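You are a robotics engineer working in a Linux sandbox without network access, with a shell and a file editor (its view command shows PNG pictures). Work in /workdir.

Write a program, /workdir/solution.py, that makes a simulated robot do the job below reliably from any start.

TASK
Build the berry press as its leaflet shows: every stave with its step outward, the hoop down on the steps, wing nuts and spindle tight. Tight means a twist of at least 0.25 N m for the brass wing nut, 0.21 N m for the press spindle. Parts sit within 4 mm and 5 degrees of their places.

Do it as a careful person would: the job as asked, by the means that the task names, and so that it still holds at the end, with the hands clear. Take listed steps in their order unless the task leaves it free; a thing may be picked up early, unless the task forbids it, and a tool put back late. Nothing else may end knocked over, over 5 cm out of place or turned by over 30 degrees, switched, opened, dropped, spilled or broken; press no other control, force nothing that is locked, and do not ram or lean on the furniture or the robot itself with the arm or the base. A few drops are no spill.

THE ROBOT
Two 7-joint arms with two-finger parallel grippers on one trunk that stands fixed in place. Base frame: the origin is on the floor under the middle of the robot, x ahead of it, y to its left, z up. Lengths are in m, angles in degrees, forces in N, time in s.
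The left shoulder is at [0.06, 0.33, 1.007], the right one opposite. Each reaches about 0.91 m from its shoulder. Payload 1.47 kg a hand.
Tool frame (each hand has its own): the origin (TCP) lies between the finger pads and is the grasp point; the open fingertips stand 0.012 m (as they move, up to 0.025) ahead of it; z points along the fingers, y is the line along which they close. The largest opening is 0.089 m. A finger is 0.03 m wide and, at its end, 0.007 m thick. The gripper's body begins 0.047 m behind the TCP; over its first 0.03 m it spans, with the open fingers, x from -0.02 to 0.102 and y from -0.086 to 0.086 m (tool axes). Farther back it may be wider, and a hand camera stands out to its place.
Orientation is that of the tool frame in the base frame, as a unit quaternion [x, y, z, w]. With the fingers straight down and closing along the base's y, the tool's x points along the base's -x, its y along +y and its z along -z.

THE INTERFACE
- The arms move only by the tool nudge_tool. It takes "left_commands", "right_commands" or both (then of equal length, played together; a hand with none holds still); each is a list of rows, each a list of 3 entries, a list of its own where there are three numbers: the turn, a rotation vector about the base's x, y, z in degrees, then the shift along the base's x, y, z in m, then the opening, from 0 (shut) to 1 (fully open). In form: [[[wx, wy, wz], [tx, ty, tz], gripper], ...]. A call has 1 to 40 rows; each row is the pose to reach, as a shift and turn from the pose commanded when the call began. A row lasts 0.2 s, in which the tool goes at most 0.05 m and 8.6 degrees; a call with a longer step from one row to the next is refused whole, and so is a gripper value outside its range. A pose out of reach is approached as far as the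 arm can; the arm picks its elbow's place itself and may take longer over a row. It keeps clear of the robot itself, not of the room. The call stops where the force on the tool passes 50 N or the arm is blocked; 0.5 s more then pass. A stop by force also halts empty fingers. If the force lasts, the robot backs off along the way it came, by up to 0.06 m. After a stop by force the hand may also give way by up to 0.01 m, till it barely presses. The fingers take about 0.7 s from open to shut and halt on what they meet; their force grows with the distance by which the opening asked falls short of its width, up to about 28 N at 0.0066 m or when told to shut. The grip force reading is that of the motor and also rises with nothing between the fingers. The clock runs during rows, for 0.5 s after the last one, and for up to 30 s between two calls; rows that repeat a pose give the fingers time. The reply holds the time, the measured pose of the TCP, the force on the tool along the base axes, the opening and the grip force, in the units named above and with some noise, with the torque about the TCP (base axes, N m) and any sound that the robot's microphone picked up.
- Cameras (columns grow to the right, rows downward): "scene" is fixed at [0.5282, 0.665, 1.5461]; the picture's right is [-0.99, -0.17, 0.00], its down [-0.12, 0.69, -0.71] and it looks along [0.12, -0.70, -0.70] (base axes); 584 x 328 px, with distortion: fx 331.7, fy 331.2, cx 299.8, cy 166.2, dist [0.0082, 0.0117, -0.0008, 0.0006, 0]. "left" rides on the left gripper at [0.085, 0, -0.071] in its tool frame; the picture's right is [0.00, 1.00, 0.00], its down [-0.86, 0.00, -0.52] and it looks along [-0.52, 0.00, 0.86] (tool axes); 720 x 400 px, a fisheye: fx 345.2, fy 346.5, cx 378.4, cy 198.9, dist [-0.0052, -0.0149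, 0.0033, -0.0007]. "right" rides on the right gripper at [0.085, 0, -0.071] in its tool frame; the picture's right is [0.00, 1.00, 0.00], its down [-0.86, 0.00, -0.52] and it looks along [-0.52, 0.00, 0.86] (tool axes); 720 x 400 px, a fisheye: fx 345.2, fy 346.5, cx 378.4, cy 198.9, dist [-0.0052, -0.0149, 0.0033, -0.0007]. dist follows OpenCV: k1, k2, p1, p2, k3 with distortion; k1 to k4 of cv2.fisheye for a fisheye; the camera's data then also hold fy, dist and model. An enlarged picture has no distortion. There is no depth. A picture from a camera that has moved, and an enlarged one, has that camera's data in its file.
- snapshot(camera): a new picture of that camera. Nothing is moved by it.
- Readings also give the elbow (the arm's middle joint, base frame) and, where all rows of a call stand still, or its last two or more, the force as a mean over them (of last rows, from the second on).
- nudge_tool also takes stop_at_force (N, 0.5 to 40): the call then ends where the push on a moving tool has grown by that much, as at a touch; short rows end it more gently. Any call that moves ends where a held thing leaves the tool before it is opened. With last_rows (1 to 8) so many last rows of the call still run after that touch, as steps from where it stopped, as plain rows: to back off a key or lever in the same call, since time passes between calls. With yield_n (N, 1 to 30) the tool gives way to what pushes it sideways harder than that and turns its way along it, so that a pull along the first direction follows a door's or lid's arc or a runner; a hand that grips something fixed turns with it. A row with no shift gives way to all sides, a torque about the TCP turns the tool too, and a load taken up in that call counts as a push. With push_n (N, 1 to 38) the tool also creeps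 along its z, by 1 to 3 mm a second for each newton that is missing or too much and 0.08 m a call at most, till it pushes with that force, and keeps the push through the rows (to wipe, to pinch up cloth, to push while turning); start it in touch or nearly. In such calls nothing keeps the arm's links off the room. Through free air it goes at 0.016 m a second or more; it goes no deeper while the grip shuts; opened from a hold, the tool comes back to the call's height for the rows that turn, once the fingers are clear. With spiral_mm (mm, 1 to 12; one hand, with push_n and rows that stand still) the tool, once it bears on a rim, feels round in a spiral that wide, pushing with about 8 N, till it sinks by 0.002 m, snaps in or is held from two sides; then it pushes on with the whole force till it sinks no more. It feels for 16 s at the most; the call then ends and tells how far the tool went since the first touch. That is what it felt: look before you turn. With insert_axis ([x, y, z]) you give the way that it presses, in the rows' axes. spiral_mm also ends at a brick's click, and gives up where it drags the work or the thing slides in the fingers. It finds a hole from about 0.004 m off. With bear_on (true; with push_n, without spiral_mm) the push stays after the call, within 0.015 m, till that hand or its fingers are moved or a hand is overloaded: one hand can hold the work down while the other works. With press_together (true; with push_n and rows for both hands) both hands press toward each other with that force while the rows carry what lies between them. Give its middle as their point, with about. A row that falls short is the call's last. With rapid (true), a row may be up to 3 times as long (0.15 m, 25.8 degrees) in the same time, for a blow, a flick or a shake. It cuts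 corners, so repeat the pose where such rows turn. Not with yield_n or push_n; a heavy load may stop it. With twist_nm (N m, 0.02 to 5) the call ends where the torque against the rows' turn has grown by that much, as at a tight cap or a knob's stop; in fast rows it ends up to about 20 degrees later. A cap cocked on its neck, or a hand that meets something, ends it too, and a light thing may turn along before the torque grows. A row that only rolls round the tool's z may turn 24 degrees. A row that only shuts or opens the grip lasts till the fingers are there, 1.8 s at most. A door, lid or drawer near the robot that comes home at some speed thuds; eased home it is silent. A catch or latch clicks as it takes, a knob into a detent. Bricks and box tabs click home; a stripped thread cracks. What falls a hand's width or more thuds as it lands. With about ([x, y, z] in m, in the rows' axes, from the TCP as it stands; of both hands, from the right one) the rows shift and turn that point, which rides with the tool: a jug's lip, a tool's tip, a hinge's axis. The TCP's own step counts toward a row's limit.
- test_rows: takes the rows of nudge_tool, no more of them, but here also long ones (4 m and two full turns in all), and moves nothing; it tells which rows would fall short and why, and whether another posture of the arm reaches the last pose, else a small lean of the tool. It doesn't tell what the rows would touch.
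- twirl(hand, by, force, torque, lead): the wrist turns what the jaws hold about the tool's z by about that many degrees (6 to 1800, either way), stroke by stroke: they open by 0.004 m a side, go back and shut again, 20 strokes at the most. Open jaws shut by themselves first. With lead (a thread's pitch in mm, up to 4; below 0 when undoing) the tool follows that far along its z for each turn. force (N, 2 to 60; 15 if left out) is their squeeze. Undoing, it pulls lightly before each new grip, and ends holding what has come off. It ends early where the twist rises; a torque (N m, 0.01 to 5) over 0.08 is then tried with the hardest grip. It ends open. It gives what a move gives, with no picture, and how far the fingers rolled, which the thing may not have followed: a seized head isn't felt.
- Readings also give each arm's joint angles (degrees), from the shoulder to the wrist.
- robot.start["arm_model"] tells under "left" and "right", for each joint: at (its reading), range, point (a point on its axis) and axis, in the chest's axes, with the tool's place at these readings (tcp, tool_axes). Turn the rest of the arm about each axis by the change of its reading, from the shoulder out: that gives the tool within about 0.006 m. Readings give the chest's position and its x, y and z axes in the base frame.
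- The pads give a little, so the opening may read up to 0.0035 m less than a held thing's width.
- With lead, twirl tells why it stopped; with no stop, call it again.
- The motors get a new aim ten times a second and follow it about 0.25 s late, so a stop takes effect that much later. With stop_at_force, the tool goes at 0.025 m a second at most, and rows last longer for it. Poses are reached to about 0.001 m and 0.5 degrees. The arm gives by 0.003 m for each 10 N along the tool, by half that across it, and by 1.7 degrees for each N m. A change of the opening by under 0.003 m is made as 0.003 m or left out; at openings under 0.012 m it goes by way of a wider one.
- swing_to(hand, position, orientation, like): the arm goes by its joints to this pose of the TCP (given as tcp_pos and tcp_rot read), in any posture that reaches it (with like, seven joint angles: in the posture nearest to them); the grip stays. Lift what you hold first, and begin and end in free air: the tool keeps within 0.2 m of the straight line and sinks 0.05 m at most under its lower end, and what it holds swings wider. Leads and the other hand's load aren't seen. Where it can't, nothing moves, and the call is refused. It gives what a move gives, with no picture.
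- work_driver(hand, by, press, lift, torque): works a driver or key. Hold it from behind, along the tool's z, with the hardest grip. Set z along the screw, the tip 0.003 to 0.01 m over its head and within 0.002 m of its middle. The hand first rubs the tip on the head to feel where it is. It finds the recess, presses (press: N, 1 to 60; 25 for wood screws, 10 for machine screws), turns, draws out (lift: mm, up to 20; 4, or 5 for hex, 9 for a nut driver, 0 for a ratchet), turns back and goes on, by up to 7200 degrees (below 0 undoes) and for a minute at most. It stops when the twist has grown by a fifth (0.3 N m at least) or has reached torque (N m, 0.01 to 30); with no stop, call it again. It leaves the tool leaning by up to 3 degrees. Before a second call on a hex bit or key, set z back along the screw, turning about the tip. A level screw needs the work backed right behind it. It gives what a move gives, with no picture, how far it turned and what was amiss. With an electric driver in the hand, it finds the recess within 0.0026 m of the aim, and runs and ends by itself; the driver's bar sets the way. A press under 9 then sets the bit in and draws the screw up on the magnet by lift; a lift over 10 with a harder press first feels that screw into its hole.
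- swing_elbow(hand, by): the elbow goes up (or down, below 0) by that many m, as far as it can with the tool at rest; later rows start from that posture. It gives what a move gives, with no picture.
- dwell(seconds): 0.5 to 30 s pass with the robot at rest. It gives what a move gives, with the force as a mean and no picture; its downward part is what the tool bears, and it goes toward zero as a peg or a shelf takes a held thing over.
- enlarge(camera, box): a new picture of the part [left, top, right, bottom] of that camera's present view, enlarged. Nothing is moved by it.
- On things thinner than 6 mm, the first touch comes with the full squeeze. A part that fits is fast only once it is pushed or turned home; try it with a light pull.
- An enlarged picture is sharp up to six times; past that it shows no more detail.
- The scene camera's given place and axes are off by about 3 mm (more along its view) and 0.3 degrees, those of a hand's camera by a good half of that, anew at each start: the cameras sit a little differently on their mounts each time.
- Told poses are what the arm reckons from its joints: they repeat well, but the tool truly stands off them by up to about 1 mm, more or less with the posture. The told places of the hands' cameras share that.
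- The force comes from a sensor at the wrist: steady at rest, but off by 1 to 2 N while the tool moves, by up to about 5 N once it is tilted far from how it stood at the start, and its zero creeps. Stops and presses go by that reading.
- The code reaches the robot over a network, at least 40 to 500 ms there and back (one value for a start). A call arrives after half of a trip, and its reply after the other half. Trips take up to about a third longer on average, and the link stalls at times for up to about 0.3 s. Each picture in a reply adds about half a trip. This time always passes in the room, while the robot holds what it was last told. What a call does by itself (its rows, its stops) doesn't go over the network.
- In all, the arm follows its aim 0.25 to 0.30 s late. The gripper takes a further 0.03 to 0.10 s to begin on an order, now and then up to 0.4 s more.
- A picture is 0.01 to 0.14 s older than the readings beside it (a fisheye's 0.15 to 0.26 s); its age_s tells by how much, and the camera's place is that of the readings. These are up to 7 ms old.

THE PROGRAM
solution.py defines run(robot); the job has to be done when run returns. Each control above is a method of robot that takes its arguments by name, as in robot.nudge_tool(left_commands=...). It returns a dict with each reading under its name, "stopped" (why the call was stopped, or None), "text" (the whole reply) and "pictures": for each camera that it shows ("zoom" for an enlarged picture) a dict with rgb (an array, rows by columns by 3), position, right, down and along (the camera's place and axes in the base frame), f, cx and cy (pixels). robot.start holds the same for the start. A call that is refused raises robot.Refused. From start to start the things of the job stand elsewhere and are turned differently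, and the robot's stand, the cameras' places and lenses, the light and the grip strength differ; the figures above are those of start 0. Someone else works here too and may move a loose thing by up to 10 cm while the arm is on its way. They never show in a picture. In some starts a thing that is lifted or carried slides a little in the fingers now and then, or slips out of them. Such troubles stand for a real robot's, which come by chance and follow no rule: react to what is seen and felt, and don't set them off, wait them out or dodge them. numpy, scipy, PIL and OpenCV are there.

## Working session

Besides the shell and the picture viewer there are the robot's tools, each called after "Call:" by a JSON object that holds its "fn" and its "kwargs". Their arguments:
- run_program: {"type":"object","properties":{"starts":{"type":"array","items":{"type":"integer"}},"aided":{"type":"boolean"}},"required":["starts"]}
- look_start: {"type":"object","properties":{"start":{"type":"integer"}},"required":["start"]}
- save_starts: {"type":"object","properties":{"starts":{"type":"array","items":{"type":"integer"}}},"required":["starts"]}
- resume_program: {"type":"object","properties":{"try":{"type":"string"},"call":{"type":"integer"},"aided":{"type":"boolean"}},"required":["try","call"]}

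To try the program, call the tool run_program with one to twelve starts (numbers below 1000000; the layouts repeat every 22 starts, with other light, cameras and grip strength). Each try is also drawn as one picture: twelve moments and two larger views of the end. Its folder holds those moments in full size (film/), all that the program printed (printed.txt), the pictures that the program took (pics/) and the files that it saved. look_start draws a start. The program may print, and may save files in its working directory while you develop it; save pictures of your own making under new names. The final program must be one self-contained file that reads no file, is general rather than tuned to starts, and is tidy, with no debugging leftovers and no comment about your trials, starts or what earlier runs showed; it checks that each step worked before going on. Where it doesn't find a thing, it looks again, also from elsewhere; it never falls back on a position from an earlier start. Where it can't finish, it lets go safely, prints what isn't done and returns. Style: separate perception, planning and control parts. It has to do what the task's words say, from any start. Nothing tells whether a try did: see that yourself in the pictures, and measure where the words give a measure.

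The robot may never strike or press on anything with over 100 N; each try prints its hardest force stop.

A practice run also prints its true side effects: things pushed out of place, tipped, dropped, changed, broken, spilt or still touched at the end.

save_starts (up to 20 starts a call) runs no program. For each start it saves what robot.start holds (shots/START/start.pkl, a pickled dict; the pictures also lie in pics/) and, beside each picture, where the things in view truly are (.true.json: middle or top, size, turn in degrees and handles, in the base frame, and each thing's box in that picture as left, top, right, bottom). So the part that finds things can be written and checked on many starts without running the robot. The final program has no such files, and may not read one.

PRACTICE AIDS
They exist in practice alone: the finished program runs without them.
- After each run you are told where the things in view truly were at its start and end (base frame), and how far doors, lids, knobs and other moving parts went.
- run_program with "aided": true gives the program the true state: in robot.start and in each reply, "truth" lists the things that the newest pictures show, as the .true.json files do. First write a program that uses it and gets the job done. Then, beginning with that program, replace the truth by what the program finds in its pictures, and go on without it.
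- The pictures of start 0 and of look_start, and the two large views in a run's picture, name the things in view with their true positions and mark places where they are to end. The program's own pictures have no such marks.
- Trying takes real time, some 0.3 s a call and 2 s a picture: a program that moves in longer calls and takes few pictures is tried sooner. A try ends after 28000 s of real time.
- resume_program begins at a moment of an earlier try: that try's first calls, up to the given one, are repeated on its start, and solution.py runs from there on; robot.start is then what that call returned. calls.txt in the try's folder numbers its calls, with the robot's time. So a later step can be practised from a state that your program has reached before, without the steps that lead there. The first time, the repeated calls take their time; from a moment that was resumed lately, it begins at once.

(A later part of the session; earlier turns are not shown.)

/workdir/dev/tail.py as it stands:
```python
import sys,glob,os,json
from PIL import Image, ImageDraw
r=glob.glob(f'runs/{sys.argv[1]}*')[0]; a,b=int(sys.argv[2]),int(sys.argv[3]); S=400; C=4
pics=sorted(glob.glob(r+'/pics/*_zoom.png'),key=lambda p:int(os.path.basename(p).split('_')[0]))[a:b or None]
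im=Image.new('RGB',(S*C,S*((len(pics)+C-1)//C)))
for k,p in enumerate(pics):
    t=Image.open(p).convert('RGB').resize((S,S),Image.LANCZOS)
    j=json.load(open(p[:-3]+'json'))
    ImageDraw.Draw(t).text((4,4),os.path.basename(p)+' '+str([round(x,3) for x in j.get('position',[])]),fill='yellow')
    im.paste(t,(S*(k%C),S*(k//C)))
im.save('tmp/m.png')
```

View /workdir/tmp/m.png

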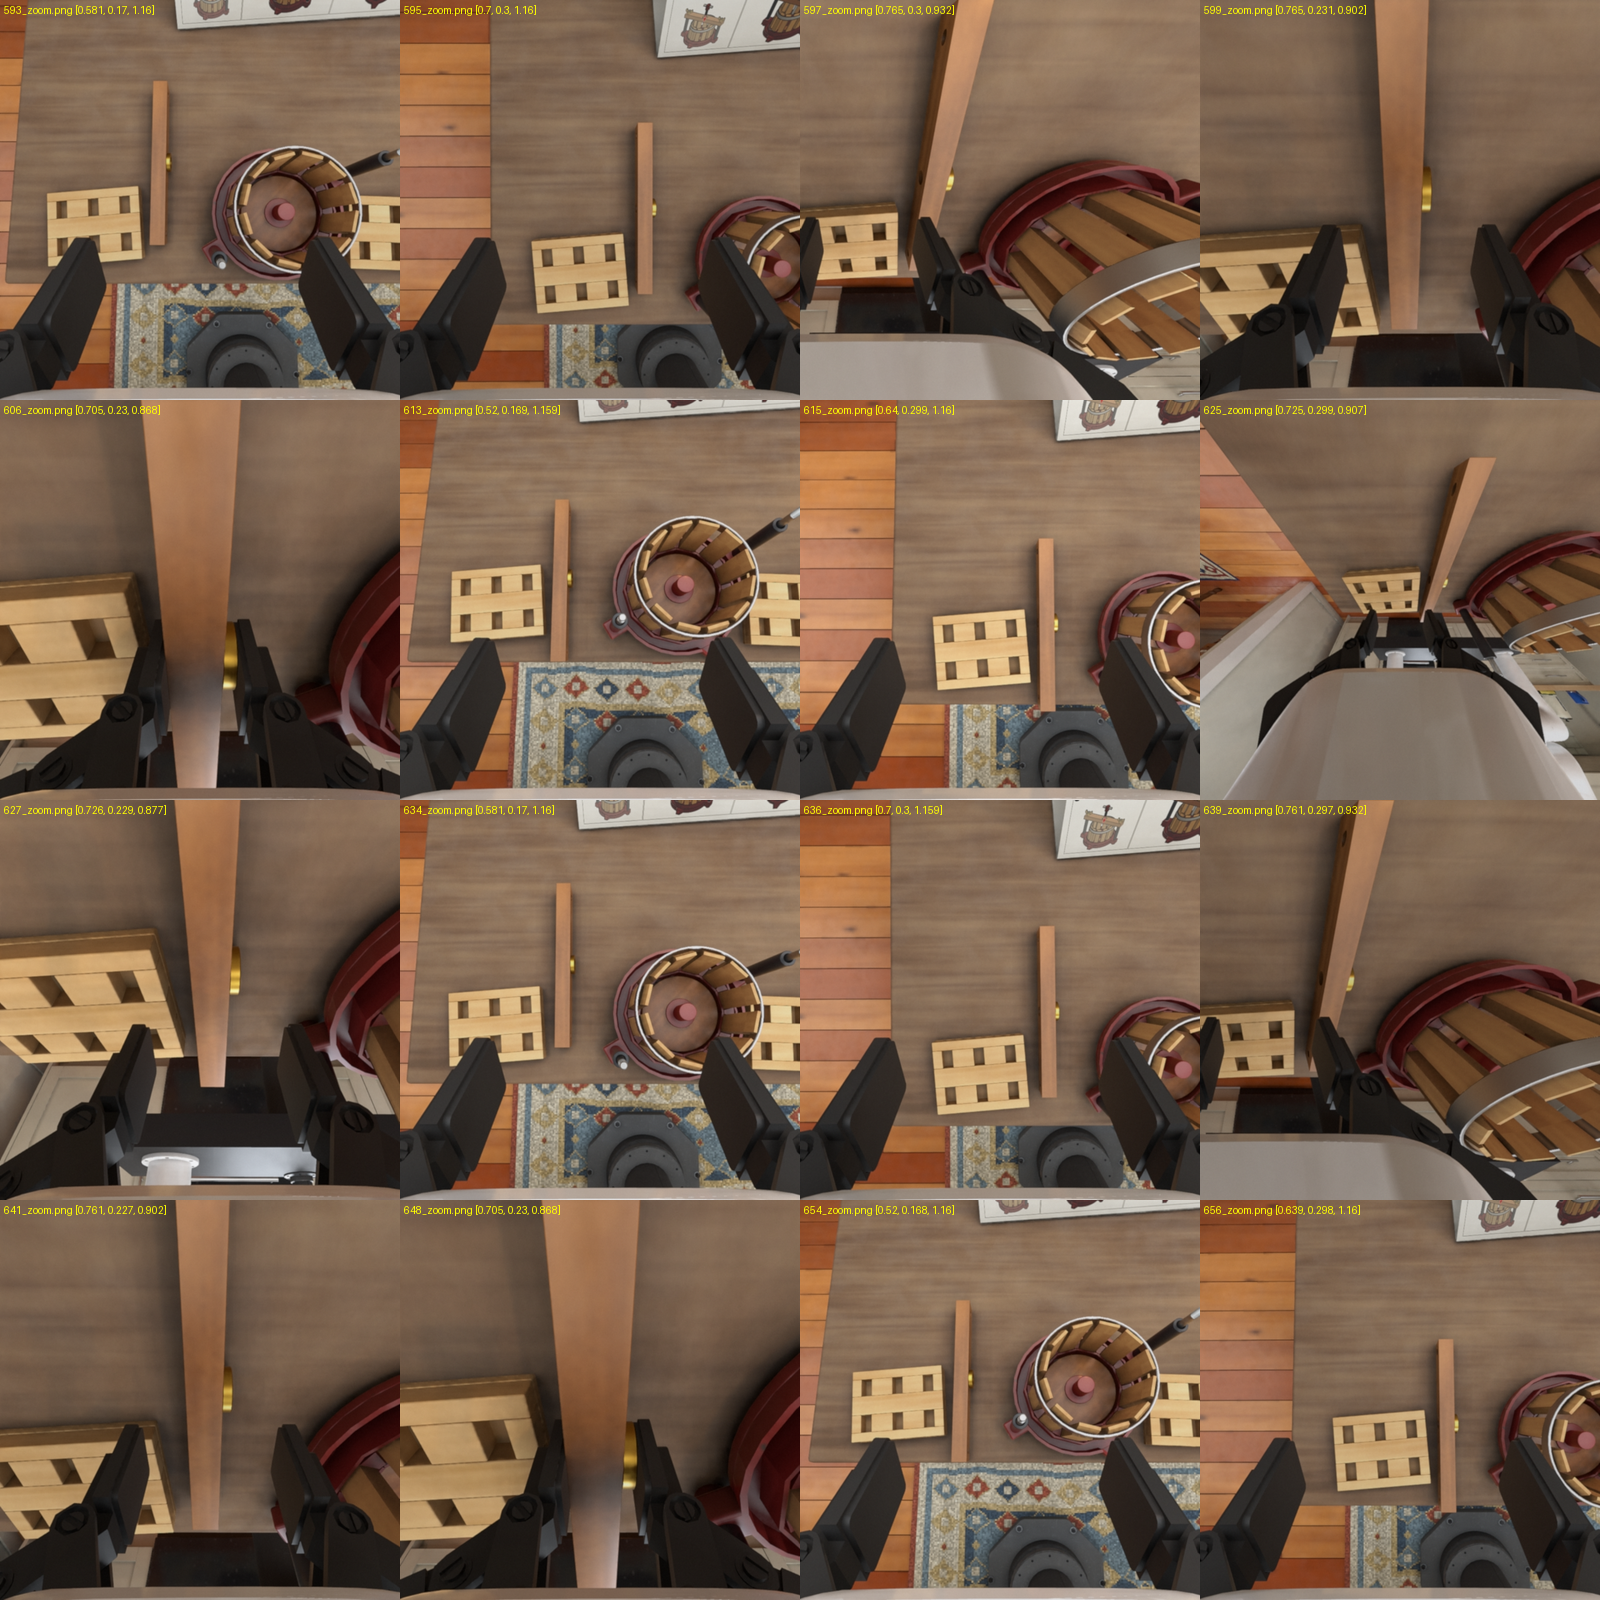

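```bash
cd /workdir && python dev/tail.py 039_start404 -68 -44; sed -n '440,560p' runs/039_start404/calls.txt | awk '{printf "%s:%s:%s ", $1,$2,substr($4,1,3)}'
```

```text
440:962.5:nud 441:963.8:nud 442:967.1:nud 443:971.0:nud 444:971.1:enl 445:974.0:nud 446:974.1:enl 447:980.2:nud 448:982.9:nud 449:984.5:swi 450:986.2:swi 451:987.7:swi 452:989.1:swi 453:990.8:swi 454:992.9:swi 455:996.7:nud 456:996.9:enl 457:999.1:nud 458:999.3:enl 459:1002.1:nud 460:1005.6:nud 461:1006.9:nud 462:1008.8:nud 463:1011.0:nud 464:1012.1:nud 465:1012.3:enl 466:1013.5:nud 467:1016.1:nud 468:1017.4:nud 469:1020.7:nud 470:1024.5:nud 471:1024.7:enl 472:1027.5:nud 473:1027.6:enl 474:1035.3:nud 475:1035.5:enl 476:1037.7:nud 477:1037.9:enl 478:1040.9:nud 479:1044.4:nud 480:1045.7:nud 481:1047.6:nud 482:1049.8:nud 483:1050.9:nud 484:1051.0:enl 485:1052.2:nud 486:1054.9:nud 487:1056.2:nud 488:1059.5:nud 489:1064.3:nud 490:1064.5:enl 491:1067.3:nud 492:1067.5:enl 493:1073.9:nud 494:1074.0:enl 495:1076.2:nud 496:1076.4:enl 497:1079.3:nud 498:1082.8:nud 499:1084.2:nud 500:1086.1:nud 501:1088.2:nud 502:1089.5:nud 503:1089.7:enl 504:1090.9:nud 505:1093.4:nud 506:1094.7:nud 507:1098.0:nud 508:1101.9:nud 509:1102.1:enl 510:1104.9:nud 511:1105.1:enl 512:1111.9:nud 513:1112.0:enl 514:1114.3:nud 515:1114.4:enl 516:1117.6:nud 517:1121.1:nud 518:1122.4:nud 519:1124.0:nud 520:1128.0:nud 521:1128.1:enl 522:1131.0:nud 523:1131.2:enl 524:1137.8:nud 525:1137.9:enl 526:1140.2:nud 527:1140.3:enl 528:1142.9:nud 529:1146.4:nud 530:1147.7:nud 531:1149.9:nud 532:1152.0:nud 533:1153.1:nud 534:1153.3:enl 535:1154.5:nud 536:1156.9:nud 537:1158.2:nud 538:1161.5:nud 539:1165.4:nud 540:1165.5:enl 541:1168.4:nud 542:1168.5:enl 543:1174.9:nud 544:1175.0:enl 545:1177.3:nud 546:1177.5:enl 547:1180.3:nud 548:1183.8:nud 549:1185.1:nud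 550:1187.0:nud 551:1189.2:nud 552:1190.3:nud 553:1190.5:enl 554:1191.7:nud 555:1194.2:nud 556:1195.5:nud 557:1198.9:nud 558:1202.7:nud 559:1202.9:enl 560:1205.7:nud 
```

View /workdir/tmp/m.png

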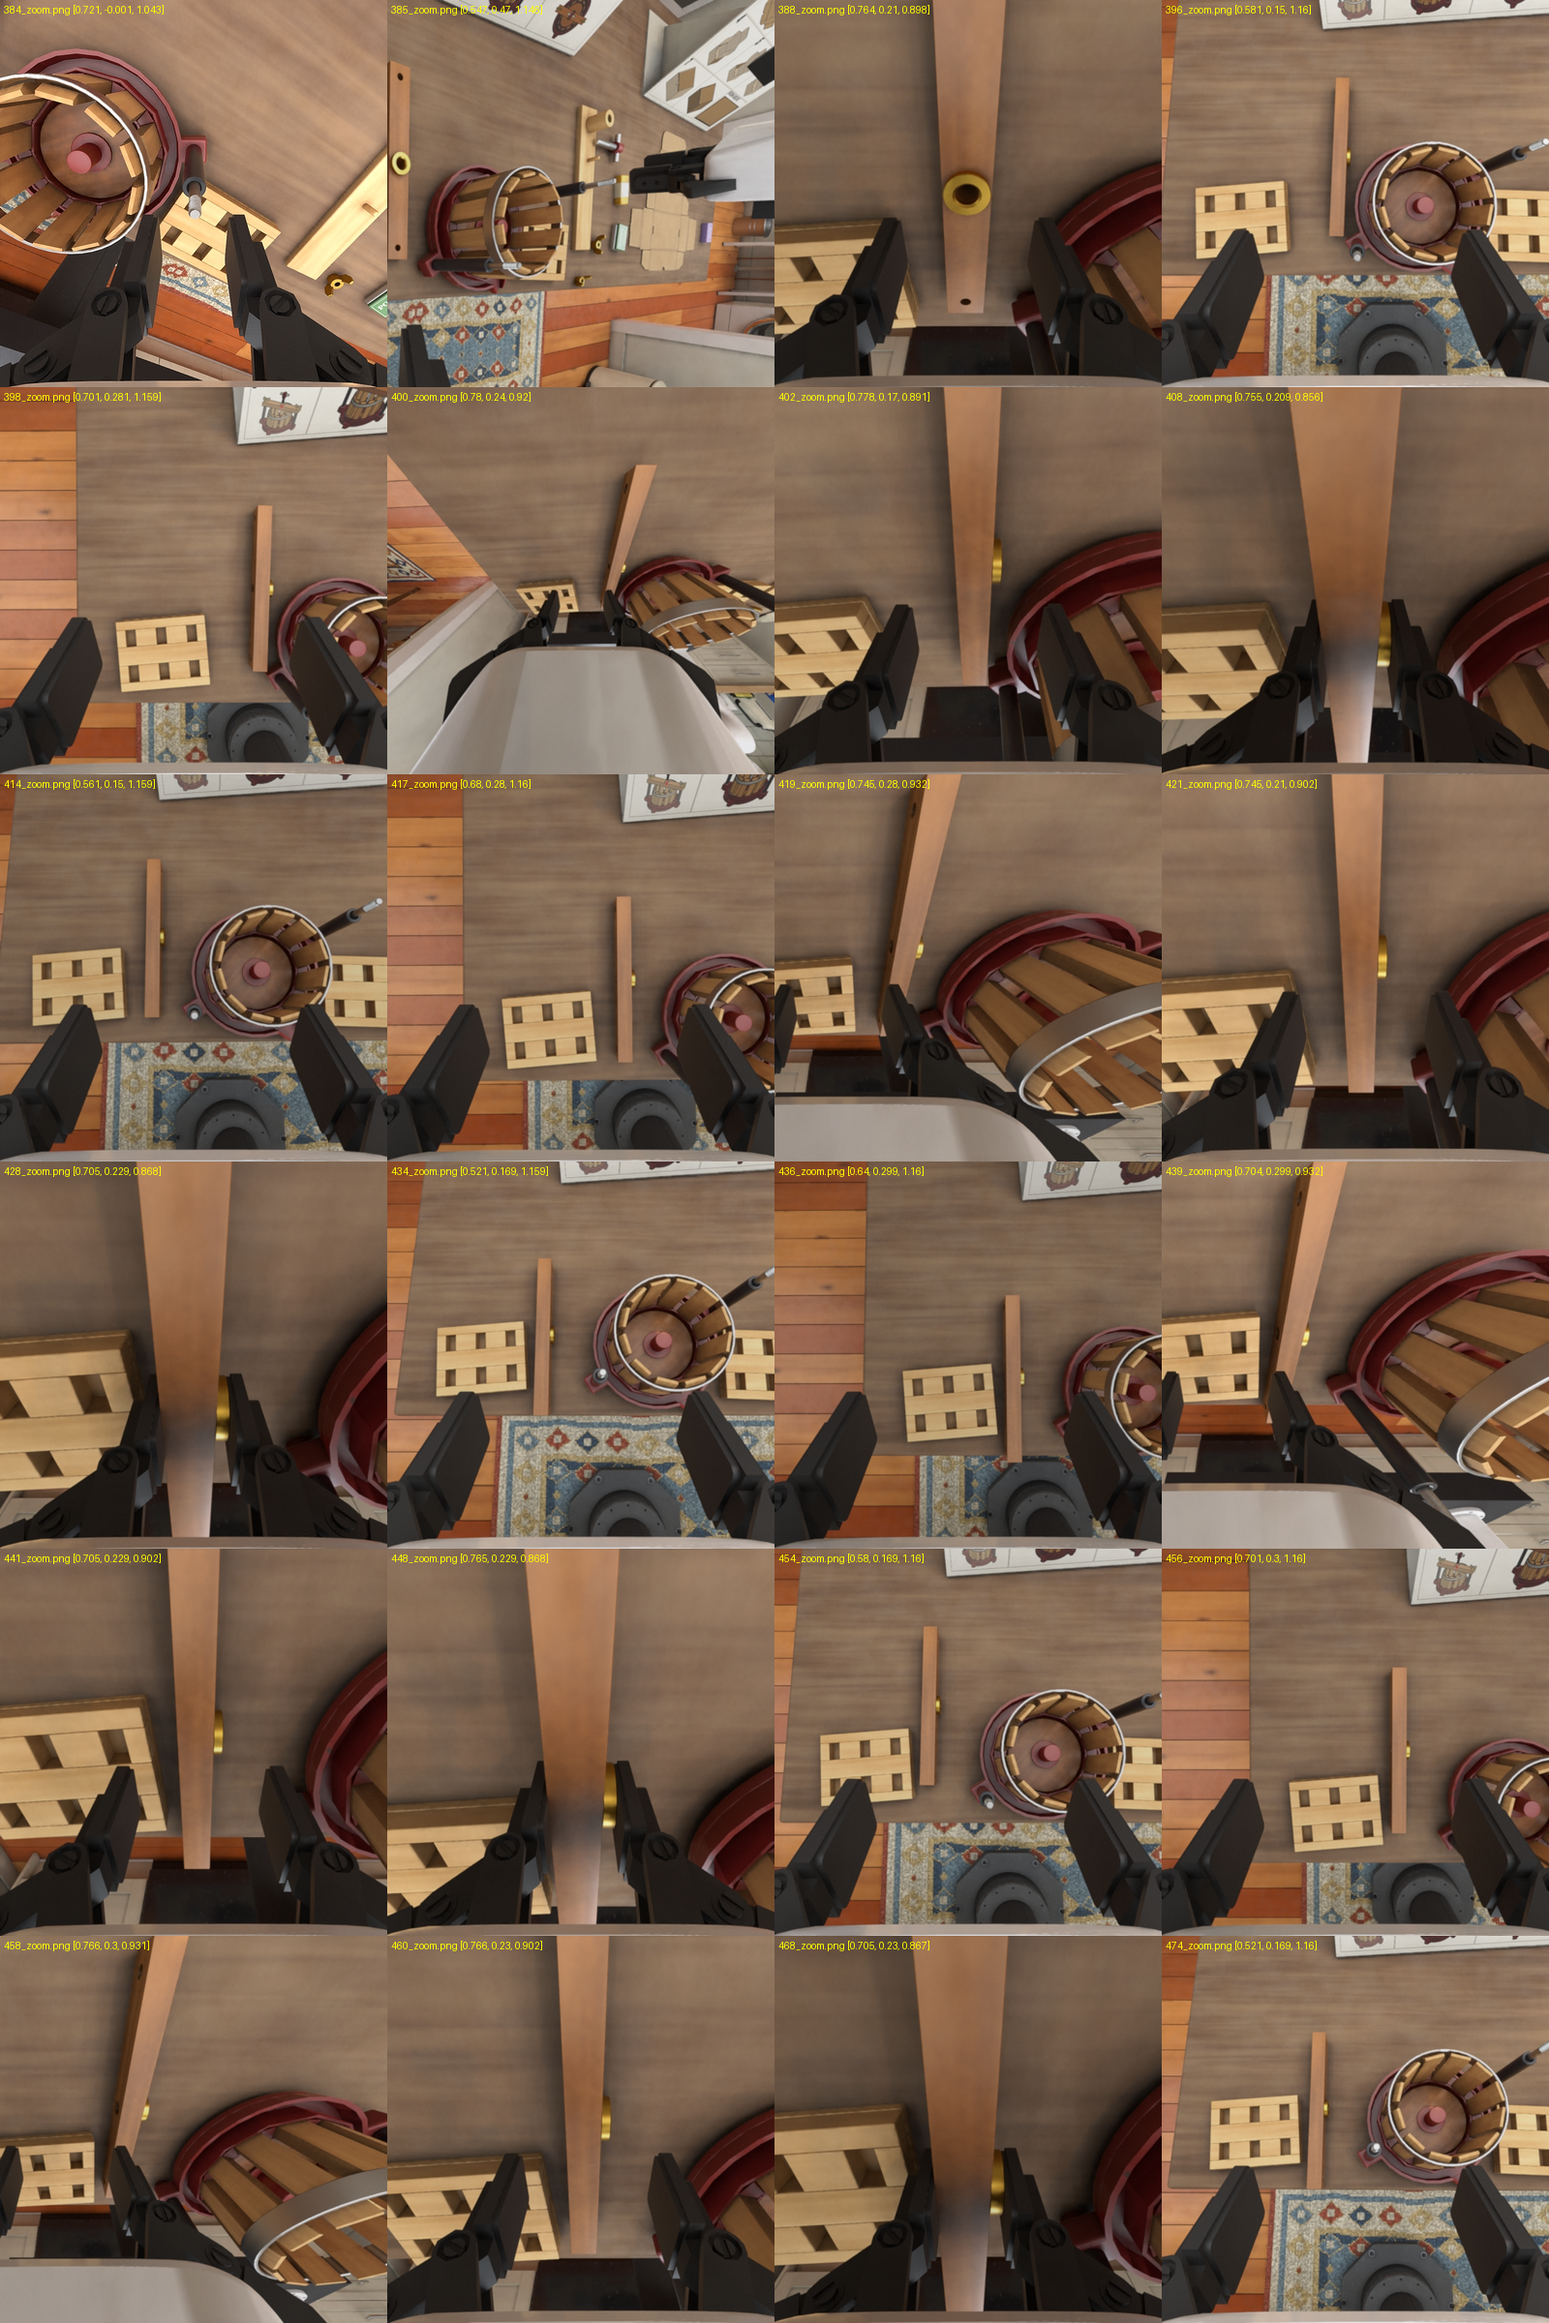

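```bash
cd /workdir && cat dev/cases.py; nproc; ls tmp/W_*.pkl | wc -l; cat src/40_arm.py
```

```text
exec(open('/workdir/dev/dv.py').read())
import re,pickle
JOINED=PAN.shape.joined(BEAM.shape,Z*.129)
def cases(what,kindname,prefixes=('027','028'),limit=9):
    """yields (label, thing, views, things) for traced fits"""
    for d in sorted(sum((glob.glob('/workdir/runs/%s*'%p) for p in prefixes),[])):
        run=d.split('/')[-1]; n=0; last=None; fresh=False; c=0; ss=sorted(int(f[-7:-4]) for f in glob.glob(d+'/s*.pkl')); prev=''; used=set()
        for l in open(d+'/log.txt'):
            m=re.match(r'#(\d+)',l)
            if m: n=int(m[1])
            m=re.match(r'    %s %s \((\S+) (\S+) (\S+) y(\S+) t(\S+)\) moved (\S+) (\S+) (\S+) rot (\S+) (\S+) (\S+) score (\S+)'%(what,kindname),l)
            if m and c<limit:
                a=np.array(m.groups(),float); s=max(x for x in ss if x<n); th,g,hs=state(run,s)
                if not any(t.kind is BEAM for t in th): th[0].shape=JOINED
                raw=pickle.load(open(f'{d}/s{s:03d}.pkl','rb'))[0]
                same=[t for t,x in zip(th,raw) if t.kind.name==kindname and not x[2]]
                if what=='refit' and s not in used:
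                    used.add(s); t=min(same,key=lambda t:norm(t.pose[:3,3]-a[:3]*MM)); c+=1
                    yield f'{run[:3]}/{run[9:]}#{n}',t,runviews(run,n,n),th,a[-1]
                if what=='held' and 'align' in prev:
                    t=same[0]; t.pose=shift(a[:3]*MM)@turn(Z*a[3]); w=runviews(run,n-1,n); w[1].fingers.append(w[0].fingers[0]); align(w[1],th[0],th); c+=1
                    yield f'{run[:3]}/{run[9:]}#{n}',t,w,th,a[-1]
            prev=l
def label(im,s): cv2.putText(im,s,(3,14),0,.45,(255,255,0),1,cv2.LINE_AA); return im
2
22
# ======================================================================================================================
# Planning
# ======================================================================================================================

def turns(axis, angles):
    """Rotation matrices about one axis."""
    return Rotation.from_rotvec(np.outer(angles, axis), degrees=True).as_matrix()


def tool_pose(position, yaw=0.0, tilt=0.0):
    """Fingers down and the camera toward the given bearing; a tilt swings the fingers that way, too."""
    return shift(position) @ turn(Z * yaw) @ turn(-Y * tilt) @ turn(X * 180)


Posture = collections.namedtuple("Posture", "joints strain elbow wrist")


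class Arm:
    """The kinematics of one arm."""

    UPPER = np.array([0.0525, 0, 0.293])
    FORE = np.array([-0.0775, 0, 0.3425])
    HAND = np.array([-0.076, 0, 0.2468])
    ROLLS = np.arange(-168.0, 169, 4)
    UNROLL = turns(Z, -ROLLS - 180)
    STRAIGHT = 22.9
    LEAST_BEND = 17

    def __init__(self, side, chest):
        self.sign = 1 if side == "left" else -1
        self.shoulder = np.asarray(chest) + [0.06, 0.33 * self.sign, 0]

    def pose(self, joints):
        """The tool pose at the given joint angles."""
        first, second, third, elbow, twist, nod, roll = (turn(Y * angle if k % 2 else -Z * self.sign * angle)
                                                         for k, angle in enumerate(joints))
        wrist = shift(self.shoulder) @ first @ second @ third @ shift(self.UPPER) @ elbow @ shift(self.FORE)
        return wrist @ twist @ nod @ shift(self.HAND) @ roll @ turn(Z * 180)

    def posture(self, pose, roll=None):
        """The easiest elbow-up posture for a tool pose, if need be with the last joint near `roll`; None if out of reach."""
        hands = pose[:3, :3] @ self.UNROLL
        reach = pose[:3, 3] - hands @ self.HAND - self.shoulder
        length, toward = norm(reach, axis=1), unit(reach)
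        upper, fore = norm(self.UPPER), norm(self.FORE)
        bend = np.degrees(np.arccos(np.clip((length ** 2 - upper ** 2 - fore ** 2) / (2 * upper * fore), -1, 1)))
        if bend.max() < self.LEAST_BEND:
            return None
        unbend = turns(Y, -bend - self.STRAIGHT)
        sine, _, cosine = unit(unbend @ self.UPPER + self.FORE).T
        hinge = hands[:, :, 1]
        along = (hinge * toward).sum(1)
        across = unit(hinge - along[:, None] * toward)
        share = -cosine * along / (np.abs(sine) * np.sqrt(1 - along ** 2) + 1e-9)
        possible = (np.abs(share) < 1) & (bend > self.LEAST_BEND) & (bend < 145)
        if roll is not None:
            possible &= np.abs(-self.sign * self.ROLLS - roll) < 70
        best = None
        for branch in (-1, 1):
            swivel = share[:, None] * across + branch * np.sqrt(np.abs(1 - share ** 2))[:, None] * np.cross(toward, across)
            forearm = cosine[:, None] * toward + np.abs(sine)[:, None] * swivel
            under = (toward - cosine[:, None] * forearm) / sine[:, None]
            elbow_axis = np.cross(forearm, under)
            twist = np.degrees(np.arctan2(-(hinge * under).sum(1), (hinge * elbow_axis).sum(1)))
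            nod = np.degrees(np.arctan2(-(hands[:, :, 0] * forearm).sum(1), (hands[:, :, 2] * forearm).sum(1)))
            lean = np.degrees(np.arccos(np.clip((elbow_axis * unit(np.cross(Z, toward))).sum(1), -1, 1)))
            strain = ((lean / 50) ** 2 + (twist / 90) ** 2 + (self.ROLLS / 150) ** 4 + (20 / (bend + 1e-6)) ** 3
                      + (twist / 45) ** 2 * np.exp(-(nod / 20) ** 2) + 3 * ramp(nod, 25, 0))
            strain[~possible | (lean > 75) | (np.abs(twist) > 140) | (nod < -85) | (nod > 160)] = np.inf
            k = strain.argmin()
            if strain[k] < (best.strain if best else np.inf):
                upper_arm = np.column_stack([under[k], elbow_axis[k], forearm[k]]) @ unbend[k]
                joints = np.array([*self._shoulder_angles(upper_arm), bend[k] + self.STRAIGHT, twist[k], nod[k], self.ROLLS[k]])
                joints[::2] *= -self.sign
                best = Posture(joints, strain[k], self.shoulder + upper_arm @ self.UPPER, self.shoulder + reach[k])
        return best

    def inward(self, pose):
        return unit((self.shoulder + 0.4 * X - pose[:3, 3]) * [1, 1, 0])

    def reaches(self, pose):
        return bool(self.posture(pose) or self.posture(shift(self.inward(pose) * 4 * MM) @ pose))

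    def within_reach(self, pose):
        """The pose, drawn in toward the shoulder as far as it takes to reach it."""
        return next(filter(self.posture, (shift(self.inward(pose) * pull) @ pose for pull in np.arange(0, 0.3, 0.004))), pose)

    def leaned_into_reach(self, pose, depth, most=20):
        """The pose, leaned toward the shoulder about a point `depth` under it as far as it takes to reach it."""
        pivot, axis = shift(pose[:3, 3] - Z * depth), np.cross(Z, unit((self.shoulder - pose[:3, 3]) * [1, 1, 0]))
        return next(filter(self.posture, (pivot @ turn(axis * lean) @ inverse(pivot) @ pose for lean in np.arange(0, most, 0.7))), pose)

    @staticmethod
    def _shoulder_angles(upper_arm):
        first, third = heading(upper_arm[:, 2]), heading(upper_arm[2] * [-1, 1, 0])
        second = angle_between(upper_arm[:, 2], Z)
        if abs(first) + abs(third) > 180:
            return wrapped(first + 180), -second, wrapped(third + 180)
        return first, second, third


def easiest(arms, poses):
    """The arm, and the one of the tool poses, at which there is the least strain."""
    def strain(choice):
        postures = [choice[0].posture(lifted(choice[1], height)) for height in (0, 0.05)]
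        return sum(posture.strain if posture else 100 for posture in postures)

    return min(itertools.product(arms, poses), key=strain)
```

```bash
cd /workdir && sed -n 170,344p src/30_perception.py
```

```text
    width = reach / 2
    while True:
        matches = match_edges(thing, views, others, 2.5 * width)
        for _ in range(6):
            curvature, pull = stiffness.copy(), -stiffness @ change
            for match in matches:
                miss, trust = match.misses(thing.pose, width)
                points, gradient = match.gradient(thing.pose)
                lever = np.cross(points - apply(pivot, change[:3]), gradient)
                jacobian = np.hstack([gradient @ pivot[:3, :3], lever @ pivot[:3, :3]])
                weighted = jacobian.T * trust / (4 * width) ** 2
                curvature += weighted @ jacobian
                pull += weighted @ miss
            change += np.linalg.solve(curvature, pull)
            thing.pose = pivot @ shift(change[:3]) @ turn(np.degrees(change[3:])) @ start
        if width <= finest * 1.01:
            return agreement(thing, views, others)
        width = max(finest, width / 2)


def best_fit(thing, poses, views, others, slack, pivot=None):
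    """Fits the thing from the most promising of many poses; returns its agreement with the pictures."""
    others = [other for other in others if other is not thing]
    trials = sorted(map(thing.at, poses), key=lambda trial: -agreement(trial, views, others, 1.5 * MM))[:4]
    scores = [fit_pose(trial, views, others, 4 * MM, slack, pivot) for trial in trials]
    thing.pose = trials[np.argmax(scores)].pose
    return max(scores)


def edges_shown(thing, views, others):
    return sum(len(view.edges_of(thing, others)) for view in views)


def sunk(thing, others):
    """How deep a thing would reach into the table or into the other things; below 0, how far it would be from them."""
    points = apply(thing.pose, np.vstack([thing.shape.corners, thing.shape.skin[::10]]))
    near = [other for other in others if other is not thing and norm(other.middle - thing.middle) < other.shape.radius + thing.shape.radius]
    return max([TABLE - points[:, 2].min(), *(-other.shape.distance(apply(inverse(other.pose), points)).min() for other in near)])


def plausibility(thing, others):
    """From 1 for a thing that has room where it is, to 0 for one that is deep inside something else."""
    return ramp(sunk(thing, others), 14 * MM, 2 * MM)


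def floats(thing, others, gap=2 * MM):
    return sunk(thing, others) < -gap


def shake(thing, views, others, gain):
    """Frees a fit that is stuck near the true pose, if fitting anew from all around it gains enough; returns the agreement."""
    def merit(trial):
        return agreement(trial, views, others) * min(1, edges_shown(trial, views, others) / least) * plausibility(trial, others)

    others, chance = [other for other in others if other is not thing], np.random.default_rng(0)
    best, least = thing, 0.8 * edges_shown(thing, views, others) + 1
    for spread in (1, 0.5, 0, 1, 0.5):
        nudged = [displaced(best.pose, chance.normal(0, 6 * spread, 3), chance.normal(0, 3 * MM * spread, 3)) for _ in range(60)]
        rival = thing.at(best.pose)
        best_fit(rival, nudged if spread else [best.pose @ turn(Z * roll) for roll in range(-90, 90, 10)],
                 views, others, (3, 3, 3, 5, 5, 5))
        best = max(best, rival, key=merit)
    if merit(best) > merit(thing) + gain:
        thing.move_to(best.pose)
    return agreement(thing, views, others)


def tell_ends(stave, views, others, margin):
    """Turns a stave round, or end for end, if its step and its foot show that way by a margin of edge points."""
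    def evidence(way):
        return (fit_pose(way, views, others, 2 * MM, [1] * 6) - 0.5) * edges_shown(way, views, others)

    others, middle = [other for other in others if other is not stave], shift(stave.shape.middle)
    ways = [stave.at(stave.pose @ middle @ turn(axis * 180) @ inverse(middle)) for axis in (Z * 0, X, Y, Z)]
    best = np.argmax(list(map(evidence, ways)) + np.array([margin, 0, 0, 0]))
    if best:
        stave.pose = ways[best].pose


def refit(thing, views, others):
    """Corrects the pose of a thing at rest; returns its agreement with the pictures."""
    pose = lifted(thing.pose, max(0, TABLE - apply(thing.pose, thing.shape.corners)[:, 2].min()))
    rolls = np.arange(-12, 13, 4) if thing.kind.period else np.zeros(1)
    if is_upright(pose):
        score = best_fit(thing, [pose @ turn(Z * roll) for roll in rolls], views, others, (4, 4, 0.5, 0.2, 0.2, 4))
        score = settle(thing, views, others) if floats(thing, others) else score
        return shake(thing, views, others, 0.15) if 0.4 < score < 0.75 and thing.kind in SMALL_PARTS else score
    pitched = [displaced(pose, pitch * np.cross(Z, pose[:3, 2]), 0) for pitch in (0, -4, 4)]
    best_fit(thing, [pose @ turn(2 * Z * roll) for pose in pitched for roll in rolls], views, others, (4, 4, 1.5, 5, 5, 5))
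    shake(thing, views, others, 0.05)
    if thing.kind is STAVE:
        tell_ends(thing, views, others, 0)
    return settle(thing, views, others)


def settle(thing, views, others):
    """Lays a thing on the table or the board in one of its rests, if that fits about as well; returns its agreement."""
    score, pivot, poses = agreement(thing, views, others), shift(thing.middle), []
    laid, others = thing.at(thing.pose), [other for other in others if other is not thing]
    sight, foot = min((view.eye - thing.middle for view in views), key=norm), [[*thing.middle[:2], TABLE + BOARD_TOP / 2]]
    top = TABLE + BOARD_TOP * any(other.kind is BOARD and other.shape.contains(apply(inverse(other.pose), foot)) for other in others)
    for rest, twin in itertools.product(thing.kind.rests, thing.kind.twins):
        up = thing.pose[:3, :3] @ (rest @ twin)[2, :3]
        pose = pivot @ turn(unit(np.cross(up, Z)) * angle_between(up, Z)) @ inverse(pivot) @ thing.pose
        gap = apply(pose, thing.shape.corners)[:, 2].min() - top
        if up[2] > 0.6 and abs(gap) < 12 * MM:
            poses += [shift(-sight / sight[2] * gap) @ pose, lifted(pose, -gap)]
    rival = best_fit(laid, poses, views, others, (4, 4, 0.1, 0.1, 0.1, 4)) if poses else 0
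    if rival * plausibility(laid, others) ** 2 > 0.85 * score * plausibility(thing, others) ** 2:
        thing.move_to(laid.pose)
    return max(score, rival)


def pinched(shape, hold):
    """A pose in the tool frame, shifted so that the pads meet the shape evenly, and the width between them."""
    x, y, z = apply(hold, shape.skin).T
    y = y[(np.abs(x) < 15 * MM) & (np.abs(z) < 24 * MM) & (np.abs(y) < 30 * MM)]
    return (shift(-Y * (y.min() + y.max()) / 2) @ hold, np.ptp(y)) if len(y) else (hold, np.inf)


def fit_held(thing, tool, opening, views, others, grasped):
    """Corrects the pose of a thing between the fingers, in which it may have slid, swung or rolled; returns its agreement.

    `grasped` is its pose in the tool frame when it was taken up.
    """
    pads, hold = shift(Z * 0.015), inverse(tool) @ thing.pose
    score = fit_pose(thing, views, others, 3 * MM, (0.5, 0.3, 2, 0.3, 1, 0.3), tool @ pads)
    if min(agreement(thing, [view], others) for view in views) > 0.75:
        return score
    slides = [length * unit(-tool[2, :3] * [1, 0, 1]) + X * aside for length, aside, _ in box(range(-6, 34, 3), (-4, 0, 4), [0]) * MM]
    swings = [*(Y * angle for angle in (0, -70, -50, -30, -18, -10, -4, 4, 10, 18, 30, 50, 70)), X * 6, X * -6]
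    rolls = range(-24, 25, 12) if thing.kind in THREADS else ()
    ways = [*((swing, hold) for swing in swings), *((Z * 0, base @ turn(Z * roll)) for base in (hold, grasped) for roll in rolls)]
    holds = [pinched(thing.shape, pads @ turn(swing) @ shift(slide) @ inverse(pads) @ base) for slide in slides for swing, base in ways]
    poses = [thing.pose, *(tool @ hold for hold, width in holds if abs(width - opening) < 6.5 * MM)]
    moved = thing.at(thing.pose)
    rival = best_fit(moved, poses, views, [other for other in others if other is not thing], (3, 2, 3, 3, 5, 1), tool @ pads)
    if rival > score + 0.05:
        thing.pose, score = moved.pose, rival
    return shake(thing, views, others, 0.12) if score < 0.75 and len(views) > 1 else score


def fit_seated(thing, place, leeway, views, others):
    """Finds a thing that has settled in its place or up to `leeway` above it, maybe turned; returns its agreement."""
    base = frame(place[:3, 3], thing.pose[:3, 1], Z)
    yaws = range(0, 180, 12) if thing.kind in THREADS else [0]
    poses = [lifted(base, height) @ turn(Z * yaw) for height in np.arange(0, leeway, 4 * MM) for yaw in yaws]
    if thing.kind is HOOP:
        poses += [lifted(base, 1.3 * MM * lean) @ turn(bearing(angle) * lean) for lean in (4, 8) for angle in range(0, 360, 45)]
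    lean = 0.4 if thing.kind in THREADS else 1
    return best_fit(thing, poses, views, others, (0.6, 0.6, 2, lean, lean, 6), place)


def align(view, landmark, others):
    """Corrects the pose of a view so that it shows a landmark where that is known to be; returns their agreement."""
    seen = landmark.at(landmark.pose)
    poses = [shift(view.pose[:3, :3] @ offset) @ landmark.pose for offset in box((-3, 0, 3), (-3, 0, 3), [0]) * MM]
    score = best_fit(seen, poses, [view], [other for other in others if other is not landmark], (3, 3, 0.5, 0.1, 0.1, 0.2),
                     frame(landmark.middle, view.pose[:3, 1], view.pose[:3, 2]))
    view.pose = landmark.pose @ inverse(seen.pose) @ view.pose
    return score


def camera_mount(views):
    """The correction to the told pose of a hand's camera, from where the open fingers show in its views."""
    told = inverse(views[0].fingers[0].pose) @ views[0].told
    views = [copy.copy(view) for view in views]
    for view in views:
        view.pose, view.fingers = told, []
    tips, slack = Thing(None, np.eye(4), fingertips_shape()), (5, 5, 5, 0.05, 0.05, 0.05)
    trials = [tips.at(shift(told[:3, :3] @ offset)) for offset in box((-3, 0, 3), (-3, 0, 3), (-7, -3.5, 0, 3.5, 7)) * MM]
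    tips = max(trials, key=lambda trial: fit_pose(trial, views, slack=slack, finest=0.15 * MM))
    return inverse(tips.pose @ told) @ told
```

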